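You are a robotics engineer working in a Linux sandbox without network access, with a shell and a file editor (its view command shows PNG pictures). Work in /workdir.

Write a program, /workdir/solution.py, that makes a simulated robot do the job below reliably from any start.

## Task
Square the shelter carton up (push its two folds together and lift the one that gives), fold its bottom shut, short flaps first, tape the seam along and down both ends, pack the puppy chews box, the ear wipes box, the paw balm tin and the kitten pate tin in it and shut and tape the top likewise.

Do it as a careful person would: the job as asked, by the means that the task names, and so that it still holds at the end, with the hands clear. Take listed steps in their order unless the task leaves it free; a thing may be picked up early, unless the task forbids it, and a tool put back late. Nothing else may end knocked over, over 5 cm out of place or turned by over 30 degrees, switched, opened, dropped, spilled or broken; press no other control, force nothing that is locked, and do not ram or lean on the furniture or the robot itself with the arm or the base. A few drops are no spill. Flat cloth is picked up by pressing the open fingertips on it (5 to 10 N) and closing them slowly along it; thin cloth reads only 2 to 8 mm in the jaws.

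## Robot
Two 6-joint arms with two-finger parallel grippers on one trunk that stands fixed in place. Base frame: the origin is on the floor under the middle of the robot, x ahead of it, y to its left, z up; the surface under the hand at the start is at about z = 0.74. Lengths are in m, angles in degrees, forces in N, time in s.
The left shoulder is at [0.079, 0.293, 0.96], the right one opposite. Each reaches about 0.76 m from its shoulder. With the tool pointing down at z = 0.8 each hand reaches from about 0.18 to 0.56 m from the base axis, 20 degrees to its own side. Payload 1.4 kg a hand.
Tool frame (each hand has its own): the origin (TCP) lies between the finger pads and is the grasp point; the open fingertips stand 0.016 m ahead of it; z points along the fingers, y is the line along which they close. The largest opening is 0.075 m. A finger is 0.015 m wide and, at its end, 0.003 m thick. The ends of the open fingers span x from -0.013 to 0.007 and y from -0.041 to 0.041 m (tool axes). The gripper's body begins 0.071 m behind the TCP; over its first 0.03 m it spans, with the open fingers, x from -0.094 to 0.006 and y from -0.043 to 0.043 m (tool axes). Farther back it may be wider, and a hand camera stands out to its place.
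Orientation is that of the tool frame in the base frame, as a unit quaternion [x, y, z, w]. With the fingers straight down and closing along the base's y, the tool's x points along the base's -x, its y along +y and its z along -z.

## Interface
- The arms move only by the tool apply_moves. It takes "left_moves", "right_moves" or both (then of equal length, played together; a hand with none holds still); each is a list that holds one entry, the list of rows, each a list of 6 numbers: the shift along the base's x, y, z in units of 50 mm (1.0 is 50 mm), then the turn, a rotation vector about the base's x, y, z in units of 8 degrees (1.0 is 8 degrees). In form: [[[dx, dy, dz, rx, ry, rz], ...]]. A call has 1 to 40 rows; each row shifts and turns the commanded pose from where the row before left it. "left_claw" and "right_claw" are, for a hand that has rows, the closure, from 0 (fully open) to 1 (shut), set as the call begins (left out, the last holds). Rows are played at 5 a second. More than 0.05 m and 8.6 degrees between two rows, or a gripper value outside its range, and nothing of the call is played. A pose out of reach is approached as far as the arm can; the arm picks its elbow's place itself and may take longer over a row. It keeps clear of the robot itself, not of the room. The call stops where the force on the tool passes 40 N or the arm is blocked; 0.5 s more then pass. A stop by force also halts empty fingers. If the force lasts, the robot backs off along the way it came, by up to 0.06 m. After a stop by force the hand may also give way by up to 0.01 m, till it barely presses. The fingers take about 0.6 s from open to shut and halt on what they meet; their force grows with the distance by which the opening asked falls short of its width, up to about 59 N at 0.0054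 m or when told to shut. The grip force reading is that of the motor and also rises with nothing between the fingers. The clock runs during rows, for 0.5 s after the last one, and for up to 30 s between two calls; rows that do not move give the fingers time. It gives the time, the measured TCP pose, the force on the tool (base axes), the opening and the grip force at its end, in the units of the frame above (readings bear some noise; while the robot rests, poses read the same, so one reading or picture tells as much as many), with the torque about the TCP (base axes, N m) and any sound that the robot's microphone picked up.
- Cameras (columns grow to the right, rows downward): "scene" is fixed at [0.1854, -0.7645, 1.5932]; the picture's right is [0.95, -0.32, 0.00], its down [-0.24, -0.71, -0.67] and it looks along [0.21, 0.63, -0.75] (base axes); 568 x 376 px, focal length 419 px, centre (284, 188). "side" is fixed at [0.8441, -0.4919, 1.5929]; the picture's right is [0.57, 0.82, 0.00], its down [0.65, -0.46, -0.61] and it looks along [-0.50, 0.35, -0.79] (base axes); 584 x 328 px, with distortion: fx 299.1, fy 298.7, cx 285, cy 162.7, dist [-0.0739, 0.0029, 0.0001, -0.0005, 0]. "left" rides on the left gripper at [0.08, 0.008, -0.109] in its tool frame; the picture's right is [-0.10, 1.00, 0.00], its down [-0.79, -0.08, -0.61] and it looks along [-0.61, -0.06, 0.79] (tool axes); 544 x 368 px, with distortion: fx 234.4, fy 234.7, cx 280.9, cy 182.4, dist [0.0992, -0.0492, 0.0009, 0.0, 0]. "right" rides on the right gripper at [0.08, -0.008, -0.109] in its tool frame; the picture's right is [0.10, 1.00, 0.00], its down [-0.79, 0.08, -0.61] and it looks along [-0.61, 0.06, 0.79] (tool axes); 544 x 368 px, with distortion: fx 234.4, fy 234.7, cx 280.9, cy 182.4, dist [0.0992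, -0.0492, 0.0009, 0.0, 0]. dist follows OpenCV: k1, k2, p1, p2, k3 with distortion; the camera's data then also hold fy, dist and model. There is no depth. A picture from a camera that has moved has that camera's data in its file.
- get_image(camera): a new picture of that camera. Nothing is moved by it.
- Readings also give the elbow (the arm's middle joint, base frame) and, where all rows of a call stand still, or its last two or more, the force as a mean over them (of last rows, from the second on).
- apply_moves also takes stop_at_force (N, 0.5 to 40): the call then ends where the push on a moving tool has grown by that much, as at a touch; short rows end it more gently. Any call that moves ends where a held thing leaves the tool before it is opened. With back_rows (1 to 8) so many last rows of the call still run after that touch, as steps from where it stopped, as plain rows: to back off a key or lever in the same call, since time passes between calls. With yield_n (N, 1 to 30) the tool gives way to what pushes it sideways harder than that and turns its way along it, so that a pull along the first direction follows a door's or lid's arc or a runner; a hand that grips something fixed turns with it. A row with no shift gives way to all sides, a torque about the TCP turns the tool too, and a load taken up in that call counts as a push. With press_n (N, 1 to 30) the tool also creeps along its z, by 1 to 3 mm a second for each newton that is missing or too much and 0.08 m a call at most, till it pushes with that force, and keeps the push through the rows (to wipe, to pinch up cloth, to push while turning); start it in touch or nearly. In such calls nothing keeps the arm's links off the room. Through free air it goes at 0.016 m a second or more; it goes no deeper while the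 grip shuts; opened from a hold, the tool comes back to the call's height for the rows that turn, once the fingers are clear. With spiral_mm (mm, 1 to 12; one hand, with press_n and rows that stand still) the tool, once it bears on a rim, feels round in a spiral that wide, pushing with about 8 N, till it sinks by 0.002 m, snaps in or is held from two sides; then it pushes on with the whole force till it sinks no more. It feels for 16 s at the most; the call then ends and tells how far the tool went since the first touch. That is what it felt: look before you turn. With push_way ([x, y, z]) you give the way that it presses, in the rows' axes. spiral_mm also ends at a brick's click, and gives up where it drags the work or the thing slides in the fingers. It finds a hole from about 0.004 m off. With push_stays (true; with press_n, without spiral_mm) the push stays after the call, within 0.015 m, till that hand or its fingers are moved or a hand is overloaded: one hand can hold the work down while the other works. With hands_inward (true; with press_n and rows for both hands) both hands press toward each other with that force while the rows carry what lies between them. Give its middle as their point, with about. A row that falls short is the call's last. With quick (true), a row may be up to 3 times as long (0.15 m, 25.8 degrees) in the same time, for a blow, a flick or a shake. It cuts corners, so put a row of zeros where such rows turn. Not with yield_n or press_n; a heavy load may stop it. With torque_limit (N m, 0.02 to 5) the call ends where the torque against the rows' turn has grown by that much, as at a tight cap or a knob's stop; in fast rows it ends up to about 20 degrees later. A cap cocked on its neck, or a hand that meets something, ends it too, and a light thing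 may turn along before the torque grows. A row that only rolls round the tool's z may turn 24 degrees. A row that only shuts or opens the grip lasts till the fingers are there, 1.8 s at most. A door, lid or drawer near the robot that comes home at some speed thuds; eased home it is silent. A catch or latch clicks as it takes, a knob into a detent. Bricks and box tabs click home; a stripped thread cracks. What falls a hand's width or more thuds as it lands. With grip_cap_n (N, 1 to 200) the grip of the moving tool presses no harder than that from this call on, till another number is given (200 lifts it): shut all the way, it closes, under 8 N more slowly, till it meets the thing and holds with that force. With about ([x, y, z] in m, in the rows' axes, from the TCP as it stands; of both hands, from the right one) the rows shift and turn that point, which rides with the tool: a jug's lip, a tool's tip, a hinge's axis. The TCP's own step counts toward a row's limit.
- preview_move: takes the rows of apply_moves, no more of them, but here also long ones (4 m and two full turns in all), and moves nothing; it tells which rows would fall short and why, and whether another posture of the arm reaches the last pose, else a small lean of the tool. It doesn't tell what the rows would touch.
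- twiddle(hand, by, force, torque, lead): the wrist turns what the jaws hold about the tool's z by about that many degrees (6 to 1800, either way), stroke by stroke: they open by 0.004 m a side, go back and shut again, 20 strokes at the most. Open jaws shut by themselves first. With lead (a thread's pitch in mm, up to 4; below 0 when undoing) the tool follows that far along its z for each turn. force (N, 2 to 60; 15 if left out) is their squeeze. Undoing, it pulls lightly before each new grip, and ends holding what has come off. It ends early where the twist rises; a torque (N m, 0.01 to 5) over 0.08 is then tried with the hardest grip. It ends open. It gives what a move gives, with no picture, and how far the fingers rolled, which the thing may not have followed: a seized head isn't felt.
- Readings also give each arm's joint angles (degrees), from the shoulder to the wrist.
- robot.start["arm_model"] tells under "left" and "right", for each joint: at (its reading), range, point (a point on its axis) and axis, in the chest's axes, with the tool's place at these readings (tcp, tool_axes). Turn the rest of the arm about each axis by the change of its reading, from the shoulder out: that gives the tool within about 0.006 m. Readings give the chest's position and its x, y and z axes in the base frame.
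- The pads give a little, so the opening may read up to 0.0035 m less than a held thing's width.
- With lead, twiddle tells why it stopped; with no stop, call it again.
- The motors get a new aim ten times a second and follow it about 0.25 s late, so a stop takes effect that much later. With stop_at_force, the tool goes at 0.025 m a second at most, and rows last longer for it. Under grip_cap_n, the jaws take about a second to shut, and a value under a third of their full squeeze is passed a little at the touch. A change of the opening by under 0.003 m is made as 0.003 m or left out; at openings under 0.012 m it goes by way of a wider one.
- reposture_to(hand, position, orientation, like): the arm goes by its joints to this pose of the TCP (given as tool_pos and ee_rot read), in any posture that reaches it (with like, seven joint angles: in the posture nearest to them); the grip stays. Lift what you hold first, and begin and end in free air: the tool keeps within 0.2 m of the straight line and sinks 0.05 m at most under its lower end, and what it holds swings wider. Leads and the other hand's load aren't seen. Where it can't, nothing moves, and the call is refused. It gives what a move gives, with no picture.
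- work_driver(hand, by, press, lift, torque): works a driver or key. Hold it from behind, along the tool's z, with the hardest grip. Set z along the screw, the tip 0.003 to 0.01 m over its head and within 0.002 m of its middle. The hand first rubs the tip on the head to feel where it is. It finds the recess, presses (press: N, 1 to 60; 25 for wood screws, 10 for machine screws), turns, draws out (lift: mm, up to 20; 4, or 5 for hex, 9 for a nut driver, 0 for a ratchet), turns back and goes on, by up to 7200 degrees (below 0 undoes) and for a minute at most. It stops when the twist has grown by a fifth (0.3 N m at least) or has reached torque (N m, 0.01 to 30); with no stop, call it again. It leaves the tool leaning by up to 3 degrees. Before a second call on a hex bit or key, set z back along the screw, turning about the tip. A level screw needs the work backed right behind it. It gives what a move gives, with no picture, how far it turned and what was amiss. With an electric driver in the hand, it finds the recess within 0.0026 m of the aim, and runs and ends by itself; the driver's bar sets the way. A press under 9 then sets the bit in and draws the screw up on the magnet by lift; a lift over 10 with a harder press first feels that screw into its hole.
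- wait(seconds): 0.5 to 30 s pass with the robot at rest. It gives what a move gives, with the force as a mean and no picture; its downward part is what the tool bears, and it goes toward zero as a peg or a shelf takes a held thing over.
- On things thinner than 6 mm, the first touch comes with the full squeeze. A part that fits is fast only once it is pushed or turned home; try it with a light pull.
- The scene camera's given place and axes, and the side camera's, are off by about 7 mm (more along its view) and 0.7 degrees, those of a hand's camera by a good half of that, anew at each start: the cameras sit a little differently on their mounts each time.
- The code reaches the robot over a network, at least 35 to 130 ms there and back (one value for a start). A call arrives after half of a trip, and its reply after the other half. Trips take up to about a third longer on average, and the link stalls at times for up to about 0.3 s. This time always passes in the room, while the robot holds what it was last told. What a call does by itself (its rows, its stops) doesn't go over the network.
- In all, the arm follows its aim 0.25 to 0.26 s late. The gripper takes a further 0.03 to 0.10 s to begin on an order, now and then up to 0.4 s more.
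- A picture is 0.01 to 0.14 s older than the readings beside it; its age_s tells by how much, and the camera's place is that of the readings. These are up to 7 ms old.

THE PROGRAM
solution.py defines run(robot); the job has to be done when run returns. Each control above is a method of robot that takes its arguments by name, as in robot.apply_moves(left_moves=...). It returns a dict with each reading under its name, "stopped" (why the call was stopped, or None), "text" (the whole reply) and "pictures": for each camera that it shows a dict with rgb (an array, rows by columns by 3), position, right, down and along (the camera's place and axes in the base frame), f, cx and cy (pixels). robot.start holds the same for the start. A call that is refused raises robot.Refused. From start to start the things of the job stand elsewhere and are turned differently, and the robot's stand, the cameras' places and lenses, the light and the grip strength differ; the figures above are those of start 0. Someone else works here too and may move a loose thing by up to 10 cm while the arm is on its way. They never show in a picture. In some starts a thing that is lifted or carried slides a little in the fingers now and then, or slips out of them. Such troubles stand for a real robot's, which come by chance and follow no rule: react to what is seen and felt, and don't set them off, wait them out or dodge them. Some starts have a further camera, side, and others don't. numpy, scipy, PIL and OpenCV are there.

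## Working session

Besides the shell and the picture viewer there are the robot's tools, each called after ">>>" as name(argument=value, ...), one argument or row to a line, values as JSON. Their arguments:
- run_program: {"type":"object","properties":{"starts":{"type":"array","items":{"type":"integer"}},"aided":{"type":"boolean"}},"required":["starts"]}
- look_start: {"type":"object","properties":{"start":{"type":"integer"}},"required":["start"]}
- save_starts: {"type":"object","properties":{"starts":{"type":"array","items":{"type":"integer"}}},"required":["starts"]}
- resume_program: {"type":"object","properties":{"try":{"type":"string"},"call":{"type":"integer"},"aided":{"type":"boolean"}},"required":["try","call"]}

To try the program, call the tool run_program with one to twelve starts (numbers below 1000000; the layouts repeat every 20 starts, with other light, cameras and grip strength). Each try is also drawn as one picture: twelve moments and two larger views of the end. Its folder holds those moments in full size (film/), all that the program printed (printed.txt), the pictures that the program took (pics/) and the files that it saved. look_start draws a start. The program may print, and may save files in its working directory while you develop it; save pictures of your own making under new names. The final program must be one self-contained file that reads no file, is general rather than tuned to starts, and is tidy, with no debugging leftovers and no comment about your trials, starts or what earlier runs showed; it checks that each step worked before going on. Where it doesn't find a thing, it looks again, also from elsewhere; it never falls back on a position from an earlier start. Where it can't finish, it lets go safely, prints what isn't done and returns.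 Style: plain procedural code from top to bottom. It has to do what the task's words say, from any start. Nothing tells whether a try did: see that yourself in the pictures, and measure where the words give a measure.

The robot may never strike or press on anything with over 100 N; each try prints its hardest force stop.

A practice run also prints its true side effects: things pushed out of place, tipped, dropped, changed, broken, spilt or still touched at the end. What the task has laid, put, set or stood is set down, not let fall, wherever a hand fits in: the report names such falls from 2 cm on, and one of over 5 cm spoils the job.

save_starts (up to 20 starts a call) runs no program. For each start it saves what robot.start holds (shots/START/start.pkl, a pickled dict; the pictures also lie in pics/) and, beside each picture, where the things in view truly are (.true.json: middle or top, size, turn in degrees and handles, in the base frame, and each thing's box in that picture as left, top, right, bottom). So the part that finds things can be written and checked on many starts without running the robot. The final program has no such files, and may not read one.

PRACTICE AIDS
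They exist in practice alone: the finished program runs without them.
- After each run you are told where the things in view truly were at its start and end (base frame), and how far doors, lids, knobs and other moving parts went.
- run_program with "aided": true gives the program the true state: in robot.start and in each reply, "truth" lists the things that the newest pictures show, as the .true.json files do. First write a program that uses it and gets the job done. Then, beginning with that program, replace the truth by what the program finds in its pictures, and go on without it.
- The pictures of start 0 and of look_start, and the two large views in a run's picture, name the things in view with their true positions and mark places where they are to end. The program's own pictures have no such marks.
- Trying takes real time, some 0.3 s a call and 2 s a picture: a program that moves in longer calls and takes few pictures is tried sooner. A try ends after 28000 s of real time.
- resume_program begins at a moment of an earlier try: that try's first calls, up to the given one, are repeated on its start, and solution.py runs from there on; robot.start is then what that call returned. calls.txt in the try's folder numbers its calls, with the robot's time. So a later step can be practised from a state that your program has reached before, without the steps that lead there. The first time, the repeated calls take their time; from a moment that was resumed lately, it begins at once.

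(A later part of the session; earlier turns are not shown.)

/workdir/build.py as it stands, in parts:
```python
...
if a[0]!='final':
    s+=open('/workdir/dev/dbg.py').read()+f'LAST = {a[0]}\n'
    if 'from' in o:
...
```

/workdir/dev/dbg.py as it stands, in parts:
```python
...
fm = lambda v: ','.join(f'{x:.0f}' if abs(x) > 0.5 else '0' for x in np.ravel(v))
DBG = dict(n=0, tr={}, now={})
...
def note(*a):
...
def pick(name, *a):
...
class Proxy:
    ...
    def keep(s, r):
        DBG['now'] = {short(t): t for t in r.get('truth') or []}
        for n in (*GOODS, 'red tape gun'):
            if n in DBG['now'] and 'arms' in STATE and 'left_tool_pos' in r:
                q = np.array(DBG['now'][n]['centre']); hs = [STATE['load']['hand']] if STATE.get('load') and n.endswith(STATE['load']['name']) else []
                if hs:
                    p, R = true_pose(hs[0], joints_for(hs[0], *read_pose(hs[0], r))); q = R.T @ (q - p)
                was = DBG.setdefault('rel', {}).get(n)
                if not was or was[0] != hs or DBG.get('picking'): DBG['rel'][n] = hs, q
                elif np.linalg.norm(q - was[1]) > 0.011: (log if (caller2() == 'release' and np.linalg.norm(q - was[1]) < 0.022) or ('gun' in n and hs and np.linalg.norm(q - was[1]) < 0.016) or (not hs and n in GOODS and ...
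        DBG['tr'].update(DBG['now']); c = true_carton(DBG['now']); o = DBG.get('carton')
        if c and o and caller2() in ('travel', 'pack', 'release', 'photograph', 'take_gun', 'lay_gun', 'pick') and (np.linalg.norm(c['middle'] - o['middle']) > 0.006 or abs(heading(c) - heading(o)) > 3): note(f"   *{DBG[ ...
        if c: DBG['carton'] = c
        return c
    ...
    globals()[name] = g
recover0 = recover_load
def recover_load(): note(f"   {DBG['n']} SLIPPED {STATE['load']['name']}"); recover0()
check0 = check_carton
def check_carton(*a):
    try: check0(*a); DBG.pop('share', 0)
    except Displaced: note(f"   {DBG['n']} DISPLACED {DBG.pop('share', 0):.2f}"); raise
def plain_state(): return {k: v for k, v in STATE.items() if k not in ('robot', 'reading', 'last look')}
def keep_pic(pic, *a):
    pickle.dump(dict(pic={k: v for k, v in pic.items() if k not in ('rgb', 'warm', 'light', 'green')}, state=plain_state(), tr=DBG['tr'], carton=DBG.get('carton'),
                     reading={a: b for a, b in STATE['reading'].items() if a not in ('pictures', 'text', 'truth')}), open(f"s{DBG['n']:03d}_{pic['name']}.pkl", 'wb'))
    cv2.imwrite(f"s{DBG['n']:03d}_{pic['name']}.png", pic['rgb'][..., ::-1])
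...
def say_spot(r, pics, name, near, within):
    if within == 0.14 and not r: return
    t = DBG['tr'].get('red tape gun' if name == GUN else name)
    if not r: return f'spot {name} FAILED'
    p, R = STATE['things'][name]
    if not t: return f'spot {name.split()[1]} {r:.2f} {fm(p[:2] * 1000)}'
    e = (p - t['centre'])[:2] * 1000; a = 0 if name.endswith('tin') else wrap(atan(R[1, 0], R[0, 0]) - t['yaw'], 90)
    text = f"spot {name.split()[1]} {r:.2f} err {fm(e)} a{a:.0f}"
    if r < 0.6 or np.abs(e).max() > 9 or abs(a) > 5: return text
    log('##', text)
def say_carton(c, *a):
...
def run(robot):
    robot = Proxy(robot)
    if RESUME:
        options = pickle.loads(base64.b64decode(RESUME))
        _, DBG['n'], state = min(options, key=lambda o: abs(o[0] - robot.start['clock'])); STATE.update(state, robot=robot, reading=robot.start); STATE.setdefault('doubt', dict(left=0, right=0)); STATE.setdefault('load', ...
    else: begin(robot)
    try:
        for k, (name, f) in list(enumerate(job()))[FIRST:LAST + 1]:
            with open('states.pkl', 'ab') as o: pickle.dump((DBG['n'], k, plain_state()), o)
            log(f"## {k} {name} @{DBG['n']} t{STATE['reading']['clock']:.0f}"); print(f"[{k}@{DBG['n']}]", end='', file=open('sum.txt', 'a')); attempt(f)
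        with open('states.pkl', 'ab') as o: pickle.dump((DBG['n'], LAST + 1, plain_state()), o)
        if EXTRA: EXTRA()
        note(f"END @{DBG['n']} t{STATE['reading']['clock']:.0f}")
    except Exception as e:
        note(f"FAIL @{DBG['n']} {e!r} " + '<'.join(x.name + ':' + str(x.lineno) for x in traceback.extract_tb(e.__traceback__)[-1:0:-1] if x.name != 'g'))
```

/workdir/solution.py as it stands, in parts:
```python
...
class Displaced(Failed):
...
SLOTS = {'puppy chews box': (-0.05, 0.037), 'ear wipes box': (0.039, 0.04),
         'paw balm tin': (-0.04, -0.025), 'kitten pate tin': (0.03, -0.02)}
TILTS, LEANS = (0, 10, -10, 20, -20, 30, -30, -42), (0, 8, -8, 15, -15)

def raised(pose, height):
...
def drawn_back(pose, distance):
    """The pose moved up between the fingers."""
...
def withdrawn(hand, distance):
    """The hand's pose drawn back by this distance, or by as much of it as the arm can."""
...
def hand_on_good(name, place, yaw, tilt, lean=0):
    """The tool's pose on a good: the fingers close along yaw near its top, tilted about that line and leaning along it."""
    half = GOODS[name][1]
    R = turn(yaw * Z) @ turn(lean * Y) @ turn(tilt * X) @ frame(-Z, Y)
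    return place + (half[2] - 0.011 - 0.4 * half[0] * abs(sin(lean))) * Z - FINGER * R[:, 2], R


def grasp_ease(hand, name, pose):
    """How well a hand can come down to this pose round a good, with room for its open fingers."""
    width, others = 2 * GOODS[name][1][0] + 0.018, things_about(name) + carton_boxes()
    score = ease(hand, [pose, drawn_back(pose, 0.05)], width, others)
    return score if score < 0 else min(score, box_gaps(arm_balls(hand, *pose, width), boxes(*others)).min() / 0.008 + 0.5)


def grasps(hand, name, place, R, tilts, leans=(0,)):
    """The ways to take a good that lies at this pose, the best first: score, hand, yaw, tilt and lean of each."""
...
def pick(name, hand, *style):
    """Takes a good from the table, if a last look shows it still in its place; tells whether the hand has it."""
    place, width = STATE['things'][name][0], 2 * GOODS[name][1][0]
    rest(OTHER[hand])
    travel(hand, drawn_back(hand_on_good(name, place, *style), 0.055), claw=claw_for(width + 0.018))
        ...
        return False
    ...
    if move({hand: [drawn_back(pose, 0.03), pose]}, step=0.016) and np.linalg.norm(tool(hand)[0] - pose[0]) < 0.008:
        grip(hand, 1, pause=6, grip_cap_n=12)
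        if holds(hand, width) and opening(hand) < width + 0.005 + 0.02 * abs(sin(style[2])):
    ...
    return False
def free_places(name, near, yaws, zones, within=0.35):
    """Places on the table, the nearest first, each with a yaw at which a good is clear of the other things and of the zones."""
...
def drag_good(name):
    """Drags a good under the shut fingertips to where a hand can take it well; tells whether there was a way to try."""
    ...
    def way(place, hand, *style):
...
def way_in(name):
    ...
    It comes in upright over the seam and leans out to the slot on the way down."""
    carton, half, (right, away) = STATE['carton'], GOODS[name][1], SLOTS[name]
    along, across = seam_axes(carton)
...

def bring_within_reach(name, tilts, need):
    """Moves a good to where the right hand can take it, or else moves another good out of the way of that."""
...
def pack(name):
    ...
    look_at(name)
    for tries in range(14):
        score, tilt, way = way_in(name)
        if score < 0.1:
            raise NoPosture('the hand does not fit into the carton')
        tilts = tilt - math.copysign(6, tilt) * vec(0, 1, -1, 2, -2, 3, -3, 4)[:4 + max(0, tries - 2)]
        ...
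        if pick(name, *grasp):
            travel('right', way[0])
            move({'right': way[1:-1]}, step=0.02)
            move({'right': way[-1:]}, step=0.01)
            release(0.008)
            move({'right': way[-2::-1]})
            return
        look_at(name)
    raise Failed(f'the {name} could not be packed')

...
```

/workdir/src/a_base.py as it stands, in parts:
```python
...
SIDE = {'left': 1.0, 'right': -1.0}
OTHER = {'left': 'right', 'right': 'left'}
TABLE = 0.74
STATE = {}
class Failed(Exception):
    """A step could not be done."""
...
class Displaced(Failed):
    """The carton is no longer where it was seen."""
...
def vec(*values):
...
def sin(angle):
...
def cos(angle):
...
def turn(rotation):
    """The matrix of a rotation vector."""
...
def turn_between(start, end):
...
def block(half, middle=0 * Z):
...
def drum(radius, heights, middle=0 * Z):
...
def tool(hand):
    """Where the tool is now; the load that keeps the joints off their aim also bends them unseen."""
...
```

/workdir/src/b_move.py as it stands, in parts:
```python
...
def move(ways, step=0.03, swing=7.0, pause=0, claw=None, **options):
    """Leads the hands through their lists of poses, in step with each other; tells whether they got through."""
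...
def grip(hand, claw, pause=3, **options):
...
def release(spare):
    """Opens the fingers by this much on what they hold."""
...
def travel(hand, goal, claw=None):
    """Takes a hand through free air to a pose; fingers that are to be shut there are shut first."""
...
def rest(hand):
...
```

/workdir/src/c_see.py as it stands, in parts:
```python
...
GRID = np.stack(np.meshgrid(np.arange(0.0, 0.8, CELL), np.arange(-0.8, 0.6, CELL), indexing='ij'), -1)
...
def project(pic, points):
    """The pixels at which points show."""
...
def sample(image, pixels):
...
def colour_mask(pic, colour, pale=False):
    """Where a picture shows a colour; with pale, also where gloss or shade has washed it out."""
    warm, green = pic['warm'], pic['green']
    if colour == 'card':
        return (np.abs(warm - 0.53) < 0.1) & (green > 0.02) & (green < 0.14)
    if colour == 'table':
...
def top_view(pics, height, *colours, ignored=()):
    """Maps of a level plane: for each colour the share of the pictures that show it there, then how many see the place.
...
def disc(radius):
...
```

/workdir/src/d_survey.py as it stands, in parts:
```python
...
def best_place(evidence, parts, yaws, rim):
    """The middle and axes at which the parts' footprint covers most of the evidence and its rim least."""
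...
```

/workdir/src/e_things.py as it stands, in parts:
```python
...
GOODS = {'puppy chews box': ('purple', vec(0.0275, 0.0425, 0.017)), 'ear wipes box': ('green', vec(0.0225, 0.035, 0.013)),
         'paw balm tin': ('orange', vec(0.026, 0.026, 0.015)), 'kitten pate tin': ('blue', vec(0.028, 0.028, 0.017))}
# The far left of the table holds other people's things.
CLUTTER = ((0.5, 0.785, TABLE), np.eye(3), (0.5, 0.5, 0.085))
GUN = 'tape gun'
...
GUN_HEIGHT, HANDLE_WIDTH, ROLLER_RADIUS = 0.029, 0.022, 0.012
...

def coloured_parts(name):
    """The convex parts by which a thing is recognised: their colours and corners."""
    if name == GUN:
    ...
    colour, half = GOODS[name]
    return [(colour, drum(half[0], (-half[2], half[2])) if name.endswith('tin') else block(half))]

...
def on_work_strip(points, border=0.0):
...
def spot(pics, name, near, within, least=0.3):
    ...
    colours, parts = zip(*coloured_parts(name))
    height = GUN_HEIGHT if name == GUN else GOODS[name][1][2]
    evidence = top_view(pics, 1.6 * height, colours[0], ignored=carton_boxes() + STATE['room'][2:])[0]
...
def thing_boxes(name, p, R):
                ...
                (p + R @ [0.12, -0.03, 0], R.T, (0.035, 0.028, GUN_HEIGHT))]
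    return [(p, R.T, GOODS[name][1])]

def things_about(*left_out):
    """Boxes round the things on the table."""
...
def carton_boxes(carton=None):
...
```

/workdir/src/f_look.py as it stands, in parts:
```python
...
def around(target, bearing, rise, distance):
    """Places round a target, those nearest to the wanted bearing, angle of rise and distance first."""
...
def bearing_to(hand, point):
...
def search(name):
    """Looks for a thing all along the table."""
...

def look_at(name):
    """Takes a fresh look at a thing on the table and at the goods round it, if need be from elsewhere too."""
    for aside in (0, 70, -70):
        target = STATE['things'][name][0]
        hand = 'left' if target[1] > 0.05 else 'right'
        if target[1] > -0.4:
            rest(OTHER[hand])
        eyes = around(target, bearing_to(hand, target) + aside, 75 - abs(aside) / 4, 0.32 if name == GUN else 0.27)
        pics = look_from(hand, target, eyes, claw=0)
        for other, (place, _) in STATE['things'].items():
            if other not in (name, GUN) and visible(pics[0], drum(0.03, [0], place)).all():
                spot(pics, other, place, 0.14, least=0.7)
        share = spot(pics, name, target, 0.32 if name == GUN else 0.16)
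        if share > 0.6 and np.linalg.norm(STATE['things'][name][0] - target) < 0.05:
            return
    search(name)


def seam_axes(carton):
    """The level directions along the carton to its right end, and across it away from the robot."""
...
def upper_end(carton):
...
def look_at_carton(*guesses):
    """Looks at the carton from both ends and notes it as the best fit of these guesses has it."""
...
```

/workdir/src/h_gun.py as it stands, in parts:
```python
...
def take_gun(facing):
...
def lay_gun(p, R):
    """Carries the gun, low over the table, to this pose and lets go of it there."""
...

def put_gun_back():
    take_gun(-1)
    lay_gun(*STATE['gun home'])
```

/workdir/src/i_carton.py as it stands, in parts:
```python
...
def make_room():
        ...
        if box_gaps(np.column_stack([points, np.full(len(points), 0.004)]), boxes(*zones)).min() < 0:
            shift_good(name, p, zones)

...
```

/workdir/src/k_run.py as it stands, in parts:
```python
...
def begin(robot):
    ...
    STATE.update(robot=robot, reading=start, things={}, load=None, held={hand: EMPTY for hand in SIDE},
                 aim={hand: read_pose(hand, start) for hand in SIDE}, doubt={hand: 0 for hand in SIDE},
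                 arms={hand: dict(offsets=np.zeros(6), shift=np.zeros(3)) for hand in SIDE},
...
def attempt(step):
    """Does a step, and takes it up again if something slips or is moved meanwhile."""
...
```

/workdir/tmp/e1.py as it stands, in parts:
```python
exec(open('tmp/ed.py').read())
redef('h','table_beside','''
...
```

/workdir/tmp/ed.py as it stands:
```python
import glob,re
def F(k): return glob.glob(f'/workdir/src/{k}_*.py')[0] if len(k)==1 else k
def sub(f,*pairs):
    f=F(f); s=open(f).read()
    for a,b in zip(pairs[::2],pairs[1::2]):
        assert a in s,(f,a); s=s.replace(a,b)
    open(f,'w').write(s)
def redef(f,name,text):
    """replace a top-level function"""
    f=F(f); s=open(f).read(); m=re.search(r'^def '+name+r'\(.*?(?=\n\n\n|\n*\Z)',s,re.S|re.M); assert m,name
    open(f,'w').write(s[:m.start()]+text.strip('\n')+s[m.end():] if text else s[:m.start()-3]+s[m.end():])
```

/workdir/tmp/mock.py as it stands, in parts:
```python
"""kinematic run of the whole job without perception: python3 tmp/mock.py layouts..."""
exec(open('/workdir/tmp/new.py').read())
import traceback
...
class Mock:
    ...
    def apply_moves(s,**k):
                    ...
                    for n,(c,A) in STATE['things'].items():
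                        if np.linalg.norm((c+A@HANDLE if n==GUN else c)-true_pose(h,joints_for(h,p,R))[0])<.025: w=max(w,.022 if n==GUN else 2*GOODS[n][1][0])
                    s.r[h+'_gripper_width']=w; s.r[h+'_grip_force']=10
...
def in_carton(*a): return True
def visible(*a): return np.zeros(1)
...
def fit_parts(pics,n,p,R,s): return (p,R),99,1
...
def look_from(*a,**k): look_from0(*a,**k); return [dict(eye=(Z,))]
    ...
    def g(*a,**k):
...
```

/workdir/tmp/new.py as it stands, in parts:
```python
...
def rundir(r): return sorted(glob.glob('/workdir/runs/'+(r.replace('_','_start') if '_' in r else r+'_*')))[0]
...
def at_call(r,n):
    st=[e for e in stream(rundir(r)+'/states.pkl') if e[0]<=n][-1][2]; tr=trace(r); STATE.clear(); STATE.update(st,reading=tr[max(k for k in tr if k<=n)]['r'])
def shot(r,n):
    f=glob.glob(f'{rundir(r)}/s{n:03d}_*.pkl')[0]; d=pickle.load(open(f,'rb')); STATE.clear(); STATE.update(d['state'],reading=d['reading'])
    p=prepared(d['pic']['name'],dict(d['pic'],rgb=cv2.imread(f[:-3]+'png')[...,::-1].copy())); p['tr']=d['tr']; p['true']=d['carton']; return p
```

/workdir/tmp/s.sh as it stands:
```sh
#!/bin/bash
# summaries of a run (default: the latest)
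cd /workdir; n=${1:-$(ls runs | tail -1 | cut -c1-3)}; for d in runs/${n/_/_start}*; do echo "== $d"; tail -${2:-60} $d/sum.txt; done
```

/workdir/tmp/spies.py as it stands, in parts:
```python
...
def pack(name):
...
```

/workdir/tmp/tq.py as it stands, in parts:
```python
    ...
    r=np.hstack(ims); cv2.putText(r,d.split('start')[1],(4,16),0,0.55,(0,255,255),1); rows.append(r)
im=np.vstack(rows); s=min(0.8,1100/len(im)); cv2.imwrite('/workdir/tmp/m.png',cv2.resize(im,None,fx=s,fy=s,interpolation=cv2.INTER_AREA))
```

```bash
cd /workdir && cat > /tmp/e.py <<'E'
exec(open('tmp/ed.py').read())
sub('e',"""# The far left of""","""# The order of a good's own axes when it lies on its face, on its side and on its end.
FLAT, *ON_EDGE = [0, 1, 2], [2, 1, 0], [2, 0, 1]
# The far left of""",
"""def coloured_parts(name):""",'''def half_sizes(name):
    """A good's half sizes as it now lies: between the fingers that take it, along them, and upward."""
    return GOODS[name][1][STATE['lies'][name]]


def is_round(name):
    """Whether a thing is round when seen from above."""
    return name.endswith('tin') and STATE['lies'][name] == FLAT


def coloured_parts(name):''',
"""    return [(colour, drum(half[0], (-half[2], half[2])) if name.endswith('tin') else block(half))]""",
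"""    corners = drum(half[0], (-half[2], half[2])) if name.endswith('tin') else block(half)
    return [(colour, corners[:, STATE['lies'][name]])]""",
"return [(p, R.T, GOODS[name][1])]","return [(p, R.T, half_sizes(name))]")
redef('e','spot','''
def fits_near(pics, name, near, within):
    """Fits a thing that lies on the table to the places near a point where its colour shows."""
    colours, parts = zip(*coloured_parts(name))
    height = GUN_HEIGHT if name == GUN else half_sizes(name)[2]
    evidence = top_view(pics, 1.6 * height, colours[0], ignored=carton_boxes() + STATE['room'][2:])[0]
    if name != GUN:
        evidence = cv2.morphologyEx(evidence, cv2.MORPH_CLOSE, disc(0.02))
    evidence *= on_work_strip(GRID, -0.06) & (np.linalg.norm(GRID - near[:2], axis=2) < within)
    spread = vec(0.02, 0.02, 1e-5, 1e-3, 1e-3, 0.01 if is_round(name) else 20)
    guesses = [(vec(*near[:2], TABLE), STATE['things'][name][1])] if name in STATE['things'] else []
    for _ in range(3):
        if evidence.sum() > 20:
            place, axes = best_place(evidence, parts, range(0, 1 if is_round(name) else 360, 6), 0.01)
            evidence *= np.linalg.norm(GRID - place[:2], axis=2) > 0.055
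            guesses += [(place, turn(yaw * Z) @ axes) for yaw in range(0, 1 if name == GUN or is_round(name) else 180, 45)]
    return [fit_parts(pics, coloured_parts(name), place + height * Z, axes, spread) for place, axes in guesses]


def spot(pics, name, near, within, least=0.3):
    """Looks for a thing near a point and notes its pose; tells what share of its outline was seen.

    Three pictures also show on which of its faces a fallen good lies."""
    before, fits = STATE['lies'][name], []
    for lie in (FLAT, *ON_EDGE) if name in STATE['fallen'] and len(pics) > 2 else [before]:
        STATE['lies'][name] = lie
        fits += [(share, pose, lie) for pose, agree, share in fits_near(pics, name, near, within) if agree > 20 and share > least]
    share, STATE['lies'][name] = 0.0, before
    if fits:
        share, STATE['things'][name], STATE['lies'][name] = max(
            fits, key=lambda fit: fit[0] + 0.1 * (np.linalg.norm((fit[1][0] - near)[:2]) < 0.02) + 0.05 * (fit[2] == FLAT))
    return share
''')
redef('f','look_at','''
def look_at(name):
    """Takes a fresh look at a thing on the table and at the goods round it; if need be, or if it fell, from elsewhere too."""
    views, fallen = [], name in STATE['fallen']
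    for aside in (0, 70, -70):
        target = STATE['things'][name][0]
        hand = 'left' if target[1] > 0.05 else 'right'
        if target[1] > -0.4:
            rest(OTHER[hand])
        eyes = around(target, bearing_to(hand, target) + aside, 75 - abs(aside) / 4, 0.32 if name == GUN else 0.27)
        views += look_from(hand, target, eyes, claw=0)
        for other, (place, _) in STATE['things'].items():
            if other not in (name, GUN) and visible(views[-1], drum(0.03, [0], place)).all():
                spot(views[-1:], other, place, 0.14, least=0.7)
        share = spot(views if fallen else views[-1:], name, target, 0.32 if name == GUN else 0.16)
        if share > 0.6 and np.linalg.norm(STATE['things'][name][0] - target) < 0.05 and (len(views) == 3 or not fallen):
            return
    search(name)
''')
sub('g',"half = GOODS[name][1]\n","half = half_sizes(name)\n","2 * GOODS[name][1][0]","2 * half_sizes(name)[0]","GOODS[name][1][2]","half_sizes(name)[2]",
"STATE['carton'], GOODS[name][1], SLOTS","STATE['carton'], half_sizes(name), SLOTS","name.endswith('tin')","is_round(name)",
"grip(hand, 1, pause=6, grip_cap_n=12)","grip(hand, 1, pause=6, grip_cap_n=GRIPS[name.split()[-1]])",
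"TILTS, LEANS =","GRIPS = {'box': 12, 'tin': 25}\nTILTS, LEANS =")
redef('g','shift_good','''
def setting_down(name, place, yaw, tip, *style):
    """The tool's pose that sets a good down; one that stands on edge is tipped that far, so that it settles on its face."""
    half, R = half_sizes(name), turn(yaw * Z)
    (p, axes), swing = hand_on_good(name, 0 * Z, yaw, *style), turn(tip * R[:, 1])
    middle = place + R @ [-half[2] * sin(tip), 0, half[2] * (cos(tip) - 1) + half[0] * abs(sin(tip))]
    return middle + swing @ p, swing @ axes


def shift_good(name, near, zones=(), suits=lambda place, R: True):
    """Tries once to lay a good flat at a free place near a point, one that suits; tells whether there was a way to try."""
    options = sorted(grasp for hand in SIDE for grasp in grasps(hand, name, *STATE['things'][name], TILTS, LEANS))
    options = {(hand, tilt): (score, hand, yaw, tilt, lean) for score, hand, yaw, tilt, lean in options if score > 0.2}
    if not options:
        return drag_good(name)
    plans = ((grasp, place, yaw, tip) for grasp in sorted(options.values(), reverse=True)
             for place, yaw in free_places(name, near, grasp[2] + vec(*sorted(range(-150, 181, 30), key=abs)), zones)
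             for tip in ([0] if STATE['lies'][name] == FLAT else (45, -45))
             if grasp_ease(grasp[1], name, setting_down(name, place, yaw, tip, *grasp[3:])) >= 0.9 and suits(place, turn(yaw * Z)))
    plan = next(plans, None)
    if plan is None:
        return False
    (_, hand, *style), place, yaw, tip = plan
    picked = pick(name, hand, *style)
    if picked:
        pose = setting_down(name, place, yaw, tip, *style[1:])
        travel(hand, raised(pose, 0.045))
        move({hand: [raised(pose, 0.002)]}, step=0.015)
        release(0.01)
        STATE['things'][name], STATE['lies'][name] = (vec(*place[:2], TABLE + GOODS[name][1][2]), turn(yaw * Z)), FLAT
        move({hand: [drawn_back(pose, 0.06)]})
    if tip or not picked:
        look_at(name)
    return True
''')
sub('g','''def bring_within_reach(''','''def find_again(name, below):
    """Finds a thing that has left the hand above this point; a good that has landed in the carton stays there."""
    STATE['things'][name] = vec(*below[:2], TABLE + 0.02), np.eye(3)
    STATE['fallen'] |= {name} - {GUN}
    distance = np.linalg.norm((below - STATE['carton']['middle'])[:2])
    if distance < 0.25:
        look_at_carton()
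    if distance < 0.13 and name in GOODS and upper_end(STATE['carton']) == 'top' and in_carton(name):
        del STATE['things'][name]
    else:
        look_at(name)


def lower_in(name, way):
    """Sets the good in the right hand down on the carton's floor and looks whether it is there."""
    travel('right', way[0])
    if move({'right': way[1:-1]}, step=0.02):
        move({'right': way[-1:]}, step=0.01)
    if np.linalg.norm(tool('right')[0] - way[-1][0]) > 0.03:
        move({'right': [pose for pose in way[::-1] if pose[0][2] > tool('right')[0][2]]})
        raise Displaced('the way into the carton is blocked')
    release(0.008)
    move({'right': way[-2::-1]})
    if not in_carton(name):
        find_again(name, way[-1][0])


def bring_within_reach(''',
"""    for tries in range(14):
""","""    for tries in range(14):
        if STATE['lies'][name] != FLAT and tries < 4 and shift_good(name, STATE['things'][name][0]):
            continue
""",
"""            travel('right', way[0])
            move({'right': way[1:-1]}, step=0.02)
            move({'right': way[-1:]}, step=0.01)
            release(0.008)
            move({'right': way[-2::-1]})
            return
        look_at(name)
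""","""            lower_in(name, way)
        if name not in STATE['things']:
            return
        look_at(name)
""")
redef('k','recover_load','''
def recover_load():
    """Lifts the hands clear after something has slipped out of one, and finds that thing."""
    hand, name = STATE['load']['hand'], STATE['load']['name']
    place = tool(hand)[0]
    release(0.008)
    move({each: [withdrawn(each, np.clip(TABLE + 0.21 - tool(each)[0][2], 0, 0.16 if each == hand else 0.06))] for each in SIDE})
    find_again(name, place)
''')
sub('k',"""                 aim={hand""","""                 fallen=set(), lies={name: FLAT for name in (*GOODS, GUN)},
                 aim={hand""")
redef('h','put_gun_back','''
def put_gun_back():
    home, axes = STATE['gun home']
    for _ in range(3):
        take_gun(-1)
        lay_gun(home, axes)
        look_at(GUN)
        p, R = STATE['things'][GUN]
        if np.linalg.norm(p - home) < 0.025 and np.linalg.norm(turn_between(axes, R)) < 12:
            return rest('right')
    raise Failed('the tape gun does not lie where it was')
''')
sub('dev/dbg.py',"STATE.setdefault('doubt',","STATE.setdefault('fallen', set()); STATE.setdefault('lies', {n: FLAT for n in (*GOODS, GUN)}); STATE.setdefault('doubt',",
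"('travel', 'pack', 'release',","('travel', 'pack', 'lower_in', 'release',",
"""    text = f"spot {name.split()[1]} {r:.2f} err {fm(e)} a{a:.0f}"
    if r < 0.6 or""","""    text = f"spot {name.split()[1]} {r:.2f} err {fm(e)} a{a:.0f}"
    if abs(p[2] - t['centre'][2]) > 0.004 or STATE['lies'][name] != FLAT: return text + f" Z {p[2] * 1000:.0f} true {t['centre'][2] * 1000:.0f} n{len(pics)}"
    if r < 0.4 or""")
sub('tmp/mock.py',"2*GOODS[n][1][0]","2*half_sizes(n)[0]")
sub('tmp/new.py',"STATE.clear(); STATE.update(st,","STATE.clear(); STATE.update(fallen=set(),lies={n:FLAT for n in (*GOODS,GUN)}); STATE.update(st,","STATE.clear(); STATE.update(d['state'],","STATE.clear(); STATE.update(fallen=set(),lies={n:FLAT for n in (*GOODS,GUN)}); STATE.update(d['state'],")
E
python3 /tmp/e.py && cat > dev/x_fall.py <<'E'
def stand_up_good(name, tip):
    """puts a good on edge by setting it down tipped far"""
    options = sorted((grasp for hand in SIDE for grasp in grasps(hand, name, *STATE['things'][name], (0, 10, -10)) if grasp[0] > 0.7), reverse=True)
    near = STATE['things'][name][0]
    (_, hand, *style), place, yaw, t = next((g, place, yaw, t) for g in options for place, yaw in free_places(name, near, g[2] + vec(*sorted(range(-150, 181, 30), key=abs)), ())
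                                           for t in (tip, -tip) if grasp_ease(g[1], name, setting_down(name, place, yaw, t, *g[3:])) >= 0.6)
    assert pick(name, hand, *style)
    pose = setting_down(name, place, yaw, t, *style[1:])
    travel(hand, raised(pose, 0.045)); move({hand: [raised(pose, 0.002)]}, step=0.015); release(0.02)
    move({hand: [(pose[0] - 0.06 * pose[1][:, 2], pose[1])]})
    find_again(name, place)
def EXTRA():
    GRIPS.update(box=30, tin=200)
    for name in ('puppy chews box', 'kitten pate tin', 'ear wipes box', 'paw balm tin'):
        try:
            look_at(name); stand_up_good(name, 66); note('stood', name, STATE['lies'][name], DBG['tr'][name]['centre'])
        except (StopIteration, AssertionError) as e: note('no', name, repr(e))
        attempt(lambda: pack(name)); note('packed', name, DBG['tr'][name]['centre'])
E
sed -i "s/^spy('bare_spots'.*/spy('bare_spots', lambda r, *a: r and f'bare {r}'); spy('in_carton', lambda r, n: not r and 'not seen in carton')/" dev/dbg.py; python3 build.py 11 dev/x_fall.py from=079_32 step=12; cat tmp/dry.py | head -20
```

```text
resume 079_start32 call 286
"""kinematic dry run of a resume build: dry.py RUN CALL"""
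import sys,os
run_,n_=sys.argv[1],int(sys.argv[2]); __name__='lab'
exec(open('/workdir/tmp/new.py').read()); tr_=trace(run_); st_=dict(tr_[max(k for k in tr_ if k<=n_)]['r'])
exec(open('/workdir/solution.py').read())
src_=open('/workdir/tmp/mock.py').read(); exec(src_[src_.index('class Mock'):src_.index('def survey')])
os.makedirs('/tmp/dry',exist_ok=True); os.chdir('/tmp/dry'); os.system('rm -f *')
run(Mock(st_)); os.system('tail -%s sum.txt'%(sys.argv[3] if len(sys.argv)>3 else 1))
```

```bash
cd /workdir && timeout 500 python3 tmp/dry.py 079_32 286 12 2>&1 | tail -14 | cut -c1-200
```

```text
   *335 travel wipes slid 515,57,26
   *336 lower_in wipes slid -37,-35,-126
   *337 lower_in wipes slid -11,14,-36
packed ear wipes box [0.539, 0.104, 0.753]
no paw balm tin StopIteration()
   *347 travel balm slid -221,156,0
   *348 shift_good balm slid 0,0,-43
   *356 travel balm slid -39,-25,177
   *357 lower_in balm slid -55,-61,-157
   *358 lower_in balm slid -12,7,-37
packed paw balm tin [0.563, 0.212, 0.755]
END @360 t764
```

```bash
cd /workdir && grep -E "^(no|stood)" /tmp/dry/sum.txt; sed -i 's/stand_up_good(name, 66)/stand_up_good(name, 66)/; s/grasp_ease(g\[1\], name, setting_down(name, place, yaw, t, \*g\[3:\])) >= 0.6/grasp_ease(g[1], name, raised(setting_down(name, place, yaw, t, *g[3:]), 0.006)) >= 0.3/' dev/x_fall.py && python3 build.py 11 dev/x_fall.py from=079_32 step=12 && timeout 500 python3 tmp/dry.py 079_32 286 1 2>&1 | tail -14 | cut -c1-200;  grep -E "^(no|stood)" /tmp/dry/sum.txt
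```

```text
no puppy chews box StopIteration()
no kitten pate tin StopIteration()
no ear wipes box StopIteration()
no paw balm tin StopIteration()
resume 079_start32 call 286
END @412 t944
stood puppy chews box [0, 1, 2] [0.402, 0.04, 0.757]
no kitten pate tin StopIteration()
stood ear wipes box [0, 1, 2] [0.539, 0.104, 0.753]
stood paw balm tin [0, 1, 2] [0.563, 0.212, 0.755]
```

>>> resume_program(
  try="079_start32",
  call=286,
  aided=true,
)

```text
start 32: the program ran to its end; ended at 1113 s after 223 calls; force stops 0; side effects: none; picture: runs/081_start32/film.png
truly, at the start (base frame, m): shelter carton middle [0.483, -0.15, 0.742], turned -98.0 degrees; puppy chews box middle [0.399, 0.021, 0.757], turned -103.0 degrees; shelter carton inside top [0.439, -0.143, 0.818], turned -98.0 degrees; ear wipes box middle [0.539, 0.104, 0.753], turned 135.0 degrees; paw balm tin middle [0.563, 0.212, 0.755], turned 3.0 degrees; kitten pate tin middle [0.629, 0.002, 0.757], turned 51.0 degrees; shelter carton front bottom flap middle [0.395, -0.137, 0.742], turned to 0.0 degrees (shut 90.0, open 0.0); shelter carton left bottom flap middle [0.404, -0.103, 0.748], turned to 0.0 degrees (shut 90.0, open 0.0); shelter carton back bottom flap middle [0.374, -0.285, 0.751], turned to 0.0 degrees (shut 90.0, open 0.0); shelter carton left wall middle [0.488, -0.115, 0.748], turned to 2.0 degrees (shut 90.0, open 0.0); shelter carton back wall middle [0.462, -0.298, 0.751], turned to 178.0 degrees (shut 90.0, open 0.0); treat tube middle [0.462, 0.337, 0.781], turned -91.0 degrees; shelter carton left top flap middle [0.572, -0.127, 0.748], turned to 0.0 degrees (shut 90.0, open 0.0); shelter carton front top flap middle [0.571, -0.162, 0.742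], turned to 0.0 degrees (shut 90.0, open 0.0); shelter carton back top flap middle [0.55, -0.311, 0.751], turned to 0.0 degrees (shut 90.0, open 0.0); keeper cap middle [0.494, 0.476, 0.749], turned -101.0 degrees
truly, at the end (base frame, m): 
truly, parts that move: shelter carton front bottom flap turns from 90 (shut) to 0 (open) degrees: 0 at the start, -0.9 to 90.3 on the way, 90.2 at the end; shelter carton left bottom flap turns from 90 (shut) to 0 (open) degrees: 0 at the start, 0 to 155.8 on the way, 89.9 at the end; shelter carton back bottom flap turns from 90 (shut) to 0 (open) degrees: 0 at the start, -1.3 to 90.3 on the way, 90.2 at the end; shelter carton left wall turns from 90 (shut) to 0 (open) degrees: 2 at the start, 2 to 135 on the way, 89.1 at the end; shelter carton back wall turns from 90 (shut) to 0 (open) degrees: 178 at the start, 45 to 178 on the way, 90.9 at the end; shelter carton left top flap turns from 90 (shut) to 0 (open) degrees: 0 at the start, 0 to 0 on the way, -0 at the end; shelter carton front top flap turns from 90 (shut) to 0 (open) degrees: 0 at the start, -0.3 to 1.3 on the way, 0.6 at the end; shelter carton back top flap turns from 90 (shut) to 0 (open) degrees: 0 at the start, -0.1 to 2.1 on the way, 0.6 at the end
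```

```bash
cd /workdir && sh tmp/s.sh 081 | cut -c1-200 | head -70
```

```text
== runs/081_start32
   307 spot chews 0.37 err -19,21 a-1 Z 757 true 767 n1
   310 spot puppy chews box FAILED
   312 spot chews 0.77 err 1,-1 a1 Z 767 true 767 n3
stood puppy chews box [2, 1, 0] [0.402, 0.037, 0.767]
   315 spot chews 0.99 err 1,2 a-0 Z 767 true 767 n1
   317 spot chews 0.71 err 0,2 a-0 Z 768 true 767 n2
   319 spot chews 0.55 err 0,2 a-0 Z 768 true 767 n3
   330 spot chews 0.94 err 0,-1 a-0 Z 768 true 767 n6
   332 spot chews 0.90 err 1,-2 a-0 Z 767 true 767 n1
   342 spot chews 0.98 err -6,21 a1 Z 757 true 771 n1
   344 spot chews 0.72 err -6,22 a1 Z 757 true 771 n2
   346 spot chews 0.62 err -6,20 a2 Z 757 true 771 n3
   349 spot chews 0.85 err -6,18 a1 Z 757 true 771 n1
packed puppy chews box [0.484, -0.121, 0.764]
no kitten pate tin StopIteration()
packed kitten pate tin [0.425, -0.195, 0.763]
   411 spot wipes 0.33 err 4,-2 a-18 Z 753 true 762 n1
   413 spot ear wipes box FAILED
   415 spot wipes 0.88 err 1,-1 a0 Z 762 true 762 n3
stood ear wipes box [2, 1, 0] [0.539, 0.101, 0.762]
   417 spot wipes 0.81 err 1,-2 a0 Z 762 true 762 n1
   419 spot wipes 0.89 err 1,-2 a0 Z 763 true 762 n2
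   421 spot wipes 0.87 err 1,-1 a1 Z 762 true 762 n3
   423 spot wipes 0.84 err 0,-3 a-0 Z 763 true 762 n1
   *430 shift_good wipes moved -12,11,-12
packed ear wipes box [0.496, -0.204, 0.76]
   472 spot balm 0.40 err 1,1 a0 Z 755 true 766 n1
   474 spot balm 0.36 err 5,3 a0 Z 755 true 766 n2
   476 spot balm 0.69 err -1,1 a0 Z 766 true 766 n3
stood paw balm tin [2, 1, 0] [0.562, 0.216, 0.766]
   478 spot balm 0.80 err -1,1 a0 Z 766 true 766 n1
   480 spot balm 0.82 err -1,1 a0 Z 766 true 766 n2
   482 spot balm 0.70 err -1,1 a0 Z 766 true 766 n3
   484 spot balm 0.49 err -2,2 a0 Z 766 true 766 n1
   493 spot paw balm tin FAILED
   495 spot paw balm tin FAILED
   497 spot balm 0.33 err -10,-2 a0 Z 755 true 767 n3
   509 spot balm 0.46 err -123,-839 a0 Z 766 true 767 n6
FAIL @509 Failed('the paw balm tin could not be packed') pack:1398<<lambda>:2337<attempt:2149<EXTRA:2337
```

```bash
cd /workdir && cat > tmp/crop.py <<'E'
"""crop.py RUN x,y n n n..: crops round a table point"""
exec(open('/workdir/tmp/new.py').read())
r=sys.argv[1]; ims=[]
for a in sys.argv[2:]:
    if ',' in a: P=vec(*a.split(','),760)[:3]/1000; continue
    pic=shot(r,int(a)); u,v=np.clip(project(pic,P).astype(int),0,(544,368)); im=cv2.resize(cv2.copyMakeBorder(pic['rgb'][...,::-1],60,60,60,60,0)[v:v+120,u:u+120],None,fx=2,fy=2,interpolation=cv2.INTER_CUBIC); cv2.putText(im,a,(4,16),0,0.55,(0,255,255),1); ims.append(im)
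while len(ims)>6 and len(ims)%6: ims.append(ims[0]*0)
cv2.imwrite('/workdir/tmp/m.png',np.vstack([np.hstack(ims[i:i+6]) for i in range(0,len(ims),6)]))
E
python3 tmp/crop.py 081 562,216 472 476 484 493 495 497 402,37 312 342 346 539,101 415 433 437 2>&1 | tail -3; ls runs/081_start32/s43*png
```

```text
    pic=shot(r,int(a)); u,v=np.clip(project(pic,P).astype(int),0,(544,368)); im=cv2.resize(cv2.copyMakeBorder(pic['rgb'][...,::-1],60,60,60,60,0)[v:v+120,u:u+120],None,fx=2,fy=2,interpolation=cv2.INTER_CUBIC); cv2.putText(im,a,(4,16),0,0.55,(0,255,255),1); ims.append(im)
  File "<string>", line 27, in shot
IndexError: list index out of range
runs/081_start32/s432_left.png
runs/081_start32/s434_left.png
runs/081_start32/s436_left.png
runs/081_start32/s438_left.png
```

```bash
cd /workdir && python3 tmp/crop.py 081 562,216 472 476 484 493 495 497 402,37 312 342 346 539,101 415 432 436 2>&1 | tail -3
```

```text
(no output)
```

View /workdir/tmp/m.png

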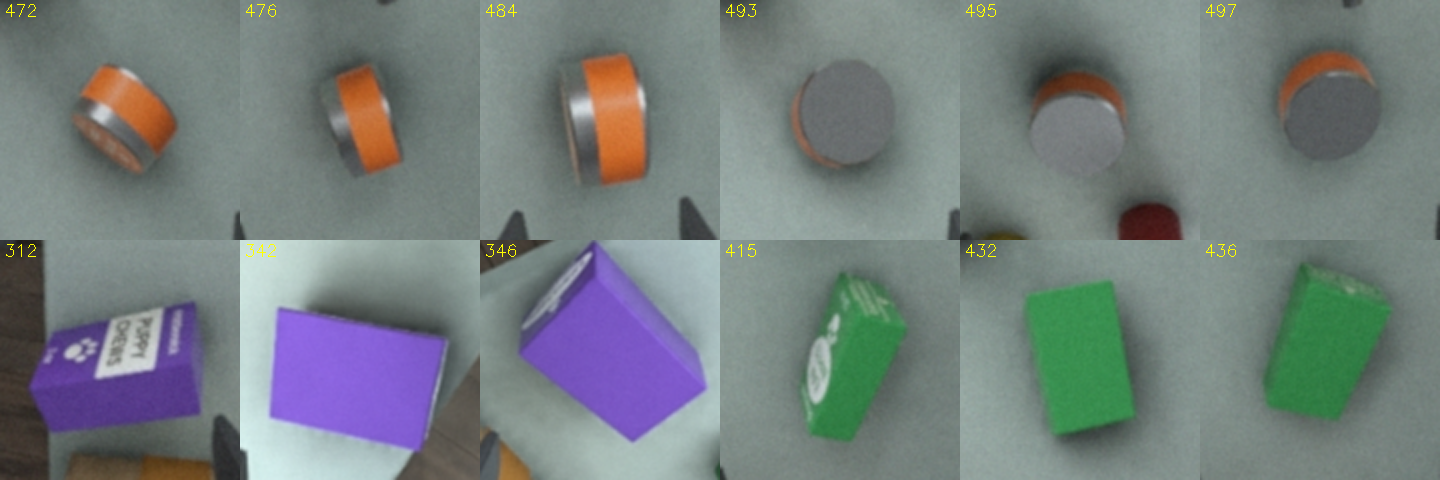

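```bash
cd /workdir && cat > /tmp/t.py <<'E'
exec(open('/workdir/tmp/new.py').read())
for n in (493,495,497):
    pic=shot('081',n); P=vec(.562,.216,.77)
    ring=lambda r: project(pic,drum(r,[0],P))
    print(n,*[f"{ch} {np.median(sample(pic[ch],ring(.01))):.3f}+-{sample(pic[ch],ring(.01)).std():.3f} / {np.median(sample(pic[ch],ring(.05))):.3f}+-{sample(pic[ch],ring(.05)).std():.3f}" for ch in ('green','warm','light')])
o=[]
for d in sorted(glob.glob('/workdir/runs/07[389]_*')):
    r=d.split('/')[-1].replace('_start','_'); t=[]
    for h in SIDE:
        n=int(os.path.basename(sorted(glob.glob(d+f'/s???_{h}.png'))[2])[1:4]); pic=shot(r,n); m=(np.abs(pic['warm'])<.13)&(pic['light']>3.9)
        P=np.column_stack([GRID[on_work_strip(GRID,.02)],np.full(on_work_strip(GRID,.02).sum(),TABLE)]); P=P[visible(pic,P)]; c,rw=project(pic,P).round().astype(int).T; g=pic['green'][rw,c][m[rw,c]]
        t.append(f'{np.median(g)*100:.0f}({(np.median(g)-np.percentile(g,5))*100:.0f})')
    o.append('/'.join(t))
print(' '.join(o))
E
python3 /tmp/t.py
```

```text
493 green 0.018+-0.007 / 0.060+-0.006 warm 0.025+-0.006 / 0.010+-0.013 light 4.712+-0.010 / 4.985+-0.069
495 green 0.014+-0.006 / 0.064+-0.006 warm 0.015+-0.006 / 0.010+-0.015 light 4.855+-0.021 / 4.892+-0.131
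497 green 0.013+-0.006 / 0.064+-0.006 warm 0.013+-0.009 / 0.007+-0.006 light 4.532+-0.011 / 4.876+-0.081
5(6)/7(3) 7(6)/7(7) 6(5)/8(6) 5(7)/6(5) 6(7)/3(4) 7(5)/7(3) 7(6)/6(1) 6(6)/6(5) 6(4)/5(4) 5(6)/6(3) 7(2)/5(5) 8(4)/7(1) 4(3)/5(4) 6(6)/7(1) 7(1)/5(4) 4(4)/5(4) 5(6)/6(1) 5(5)/6(4) 6(6)/7(5) 5(5)/6(5) 5(3)/6(5) 5(6)/8(1) 6(6)/7(1)
```

```bash
cd /workdir && grep -E " pick .* w[0-9]" runs/081_start32/log.txt | cut -c1-60 | tr '\n' ';'; cat > /tmp/e.py <<'E'
exec(open('tmp/ed.py').read())
sub('c',"""    if colour == 'card':
""","""    if colour.endswith(' or metal'):
        grey = (np.abs(warm) < 0.2) & (pic['light'] > 3.9)
        return colour_mask(pic, colour.split()[0], pale) | grey & (green < np.percentile(np.r_[green[grey][::20], 0], 70) - 0.028)
    if colour == 'card':
""")
sub('e',"""    return [(colour, corners[:, STATE['lies'][name]])]""","""    bare = name.endswith('tin') and name in STATE['fallen']
    return [(colour + ' or metal' * bare, corners[:, STATE['lies'][name]])]""",
'''    """The convex parts by which a thing is recognised: their colours and corners."""''','''    """The convex parts by which a thing is recognised: their colours and corners. A fallen tin may show its bare bottom."""''',
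"""    evidence = top_view(pics, 1.6 * height, colours[0], ignored=carton_boxes() + STATE['room'][2:])[0]""",
"""    evidence = top_view(pics, 1.6 * height, colours[0].split()[0], ignored=carton_boxes() + STATE['room'][2:] + things_about(name, *GOODS))[0]""",
"if evidence.sum() > 20:","if evidence.sum() > (6 if name in STATE['fallen'] else 20):")
sub('f',"if share > 0.6 and np.linalg","if share > 0.6 - 0.1 * fallen and np.linalg")
sub('g',"GRIPS = {'box': 12,","GRIPS = {'box': 15,","    if not in_carton(name):\n        find_again","    if name not in STATE['fallen'] and not in_carton(name):\n        find_again")
E
python3 /tmp/e.py; cat > /tmp/t.py <<'E'
exec(open('/workdir/tmp/new.py').read())
name='paw balm tin'
alln=sorted(int(os.path.basename(f)[1:4]) for f in glob.glob(rundir('081')+'/s???_*.png'))
for ns in ([472],[472,474,476],[484],[493],[495],[497],[493,495,497],[n for n in alln if n>497]):
  for off in (0,0.06):
    pics=[shot('081',n) for n in ns]; near=vec(.562-off,.216,.76); STATE['things'][name]=near,np.eye(3); t=time.time()
    s=spot(pics,name,near,0.16 if len(ns)<4 else .9); print(ns,off,f'{s:.2f}',fm(STATE['things'][name][0]*1000),STATE['lies'][name],f'{time.time()-t:.1f}s')
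E
python3 /tmp/t.py
```

```text
294 pick |l 400,38,764 F0,0,2 w54;334 pick |l 400,34,784 F0,0,1 w33;351 pick |l 398,44,763 F2,0,1 w54;362 pick |r 399,62,765 F-1,-1,0 w54;379 pick |l 627,0,764 F-1,1,2 w54;390 pick |r 381,21,765 F1,0,2 w55;404 pick |l 535,103,754 F0,-1,0 w43;425 pick |l 535,98,774 F-1,0,0 w25;440 pick |l 539,100,755 F2,-1,2 w43;451 pick |r 380,21,756 F0,0,2 w44;465 pick |l 559,212,760 F2,0,3 w51;486 pick |l 558,216,782 F-1,-1,1 w29;[472] 0 0.42 561,217,755 [0, 1, 2] 0.1s
[472] 0.06 0.42 561,217,755 [0, 1, 2] 0.1s
[472, 474, 476] 0 0.73 561,217,766 [2, 1, 0] 1.2s
[472, 474, 476] 0.06 0.73 561,217,766 [2, 1, 0] 1.2s
[484] 0 0.71 561,217,766 [2, 1, 0] 0.3s
[484] 0.06 0.71 561,217,766 [2, 1, 0] 0.3s
[493] 0 0.92 564,219,755 [0, 1, 2] 0.0s
[493] 0.06 0.00 502,216,760 [0, 1, 2] 0.0s
[495] 0 0.78 566,219,755 [0, 1, 2] 0.1s
[495] 0.06 0.00 502,216,760 [0, 1, 2] 0.1s
[497] 0 0.74 566,223,755 [0, 1, 2] 0.1s
[497] 0.06 0.74 566,223,755 [0, 1, 2] 0.1s
[493, 495, 497] 0 0.72 565,219,755 [0, 1, 2] 1.2s
[493, 495, 497] 0.06 0.00 502,216,760 [0, 1, 2] 1.2s
[500, 502, 505, 507, 508, 509] 0 0.90 566,219,755 [0, 1, 2] 3.8s
[500, 502, 505, 507, 508, 509] 0.06 0.92 566,219,755 [0, 1, 2] 3.8s
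```

```bash
cd /workdir && cat > /tmp/e.py <<'E'
exec(open('tmp/ed.py').read())
sub('e',"(6 if name in STATE['fallen'] else 20)","(3 if name in STATE['fallen'] else 20)")
E
python3 /tmp/e.py; python3 /tmp/t.py | tail -4; cat tmp/all.sh
timeout 550 sh tmp/all.sh "21" "27" 2>&1 | cut -c1-300 | tail
```

```text
[493, 495, 497] 0 0.72 565,219,755 [0, 1, 2] 1.2s
[493, 495, 497] 0.06 0.71 565,219,755 [0, 1, 2] 1.2s
[500, 502, 505, 507, 508, 509] 0 0.90 566,219,755 [0, 1, 2] 3.8s
[500, 502, 505, 507, 508, 509] 0.06 0.92 566,219,755 [0, 1, 2] 3.7s
export OMP_NUM_THREADS=1 OPENBLAS_NUM_THREADS=1; cd /workdir; python3 tmp/mock.py ${1:-0 1 2 3 4 5 6 7 8 9} > tmp/o0 2>&1 & python3 tmp/mock.py ${2:-10 11 12 13 14 15 16 17 18 19} > tmp/o1 2>&1; wait; cat tmp/o0 tmp/o1
21 x38 B-0.4 B-0.1 B0.8 [tape the carto 0.6] S-15,-15,35 w p [tip the carton 0.4] T-16:0.7 C35+-2 [tip the carton 0.3] T7+4:0.7 T0 c w C35+-2
27 x49 S0,-15,41 c p T0 C41+0 [look 0.5] T0+4 T0 c! p c w b p C41+0
```

```bash
cd /workdir && cp -r src bak/src_13 && python3 build.py 20
```

```text
(no output)
```

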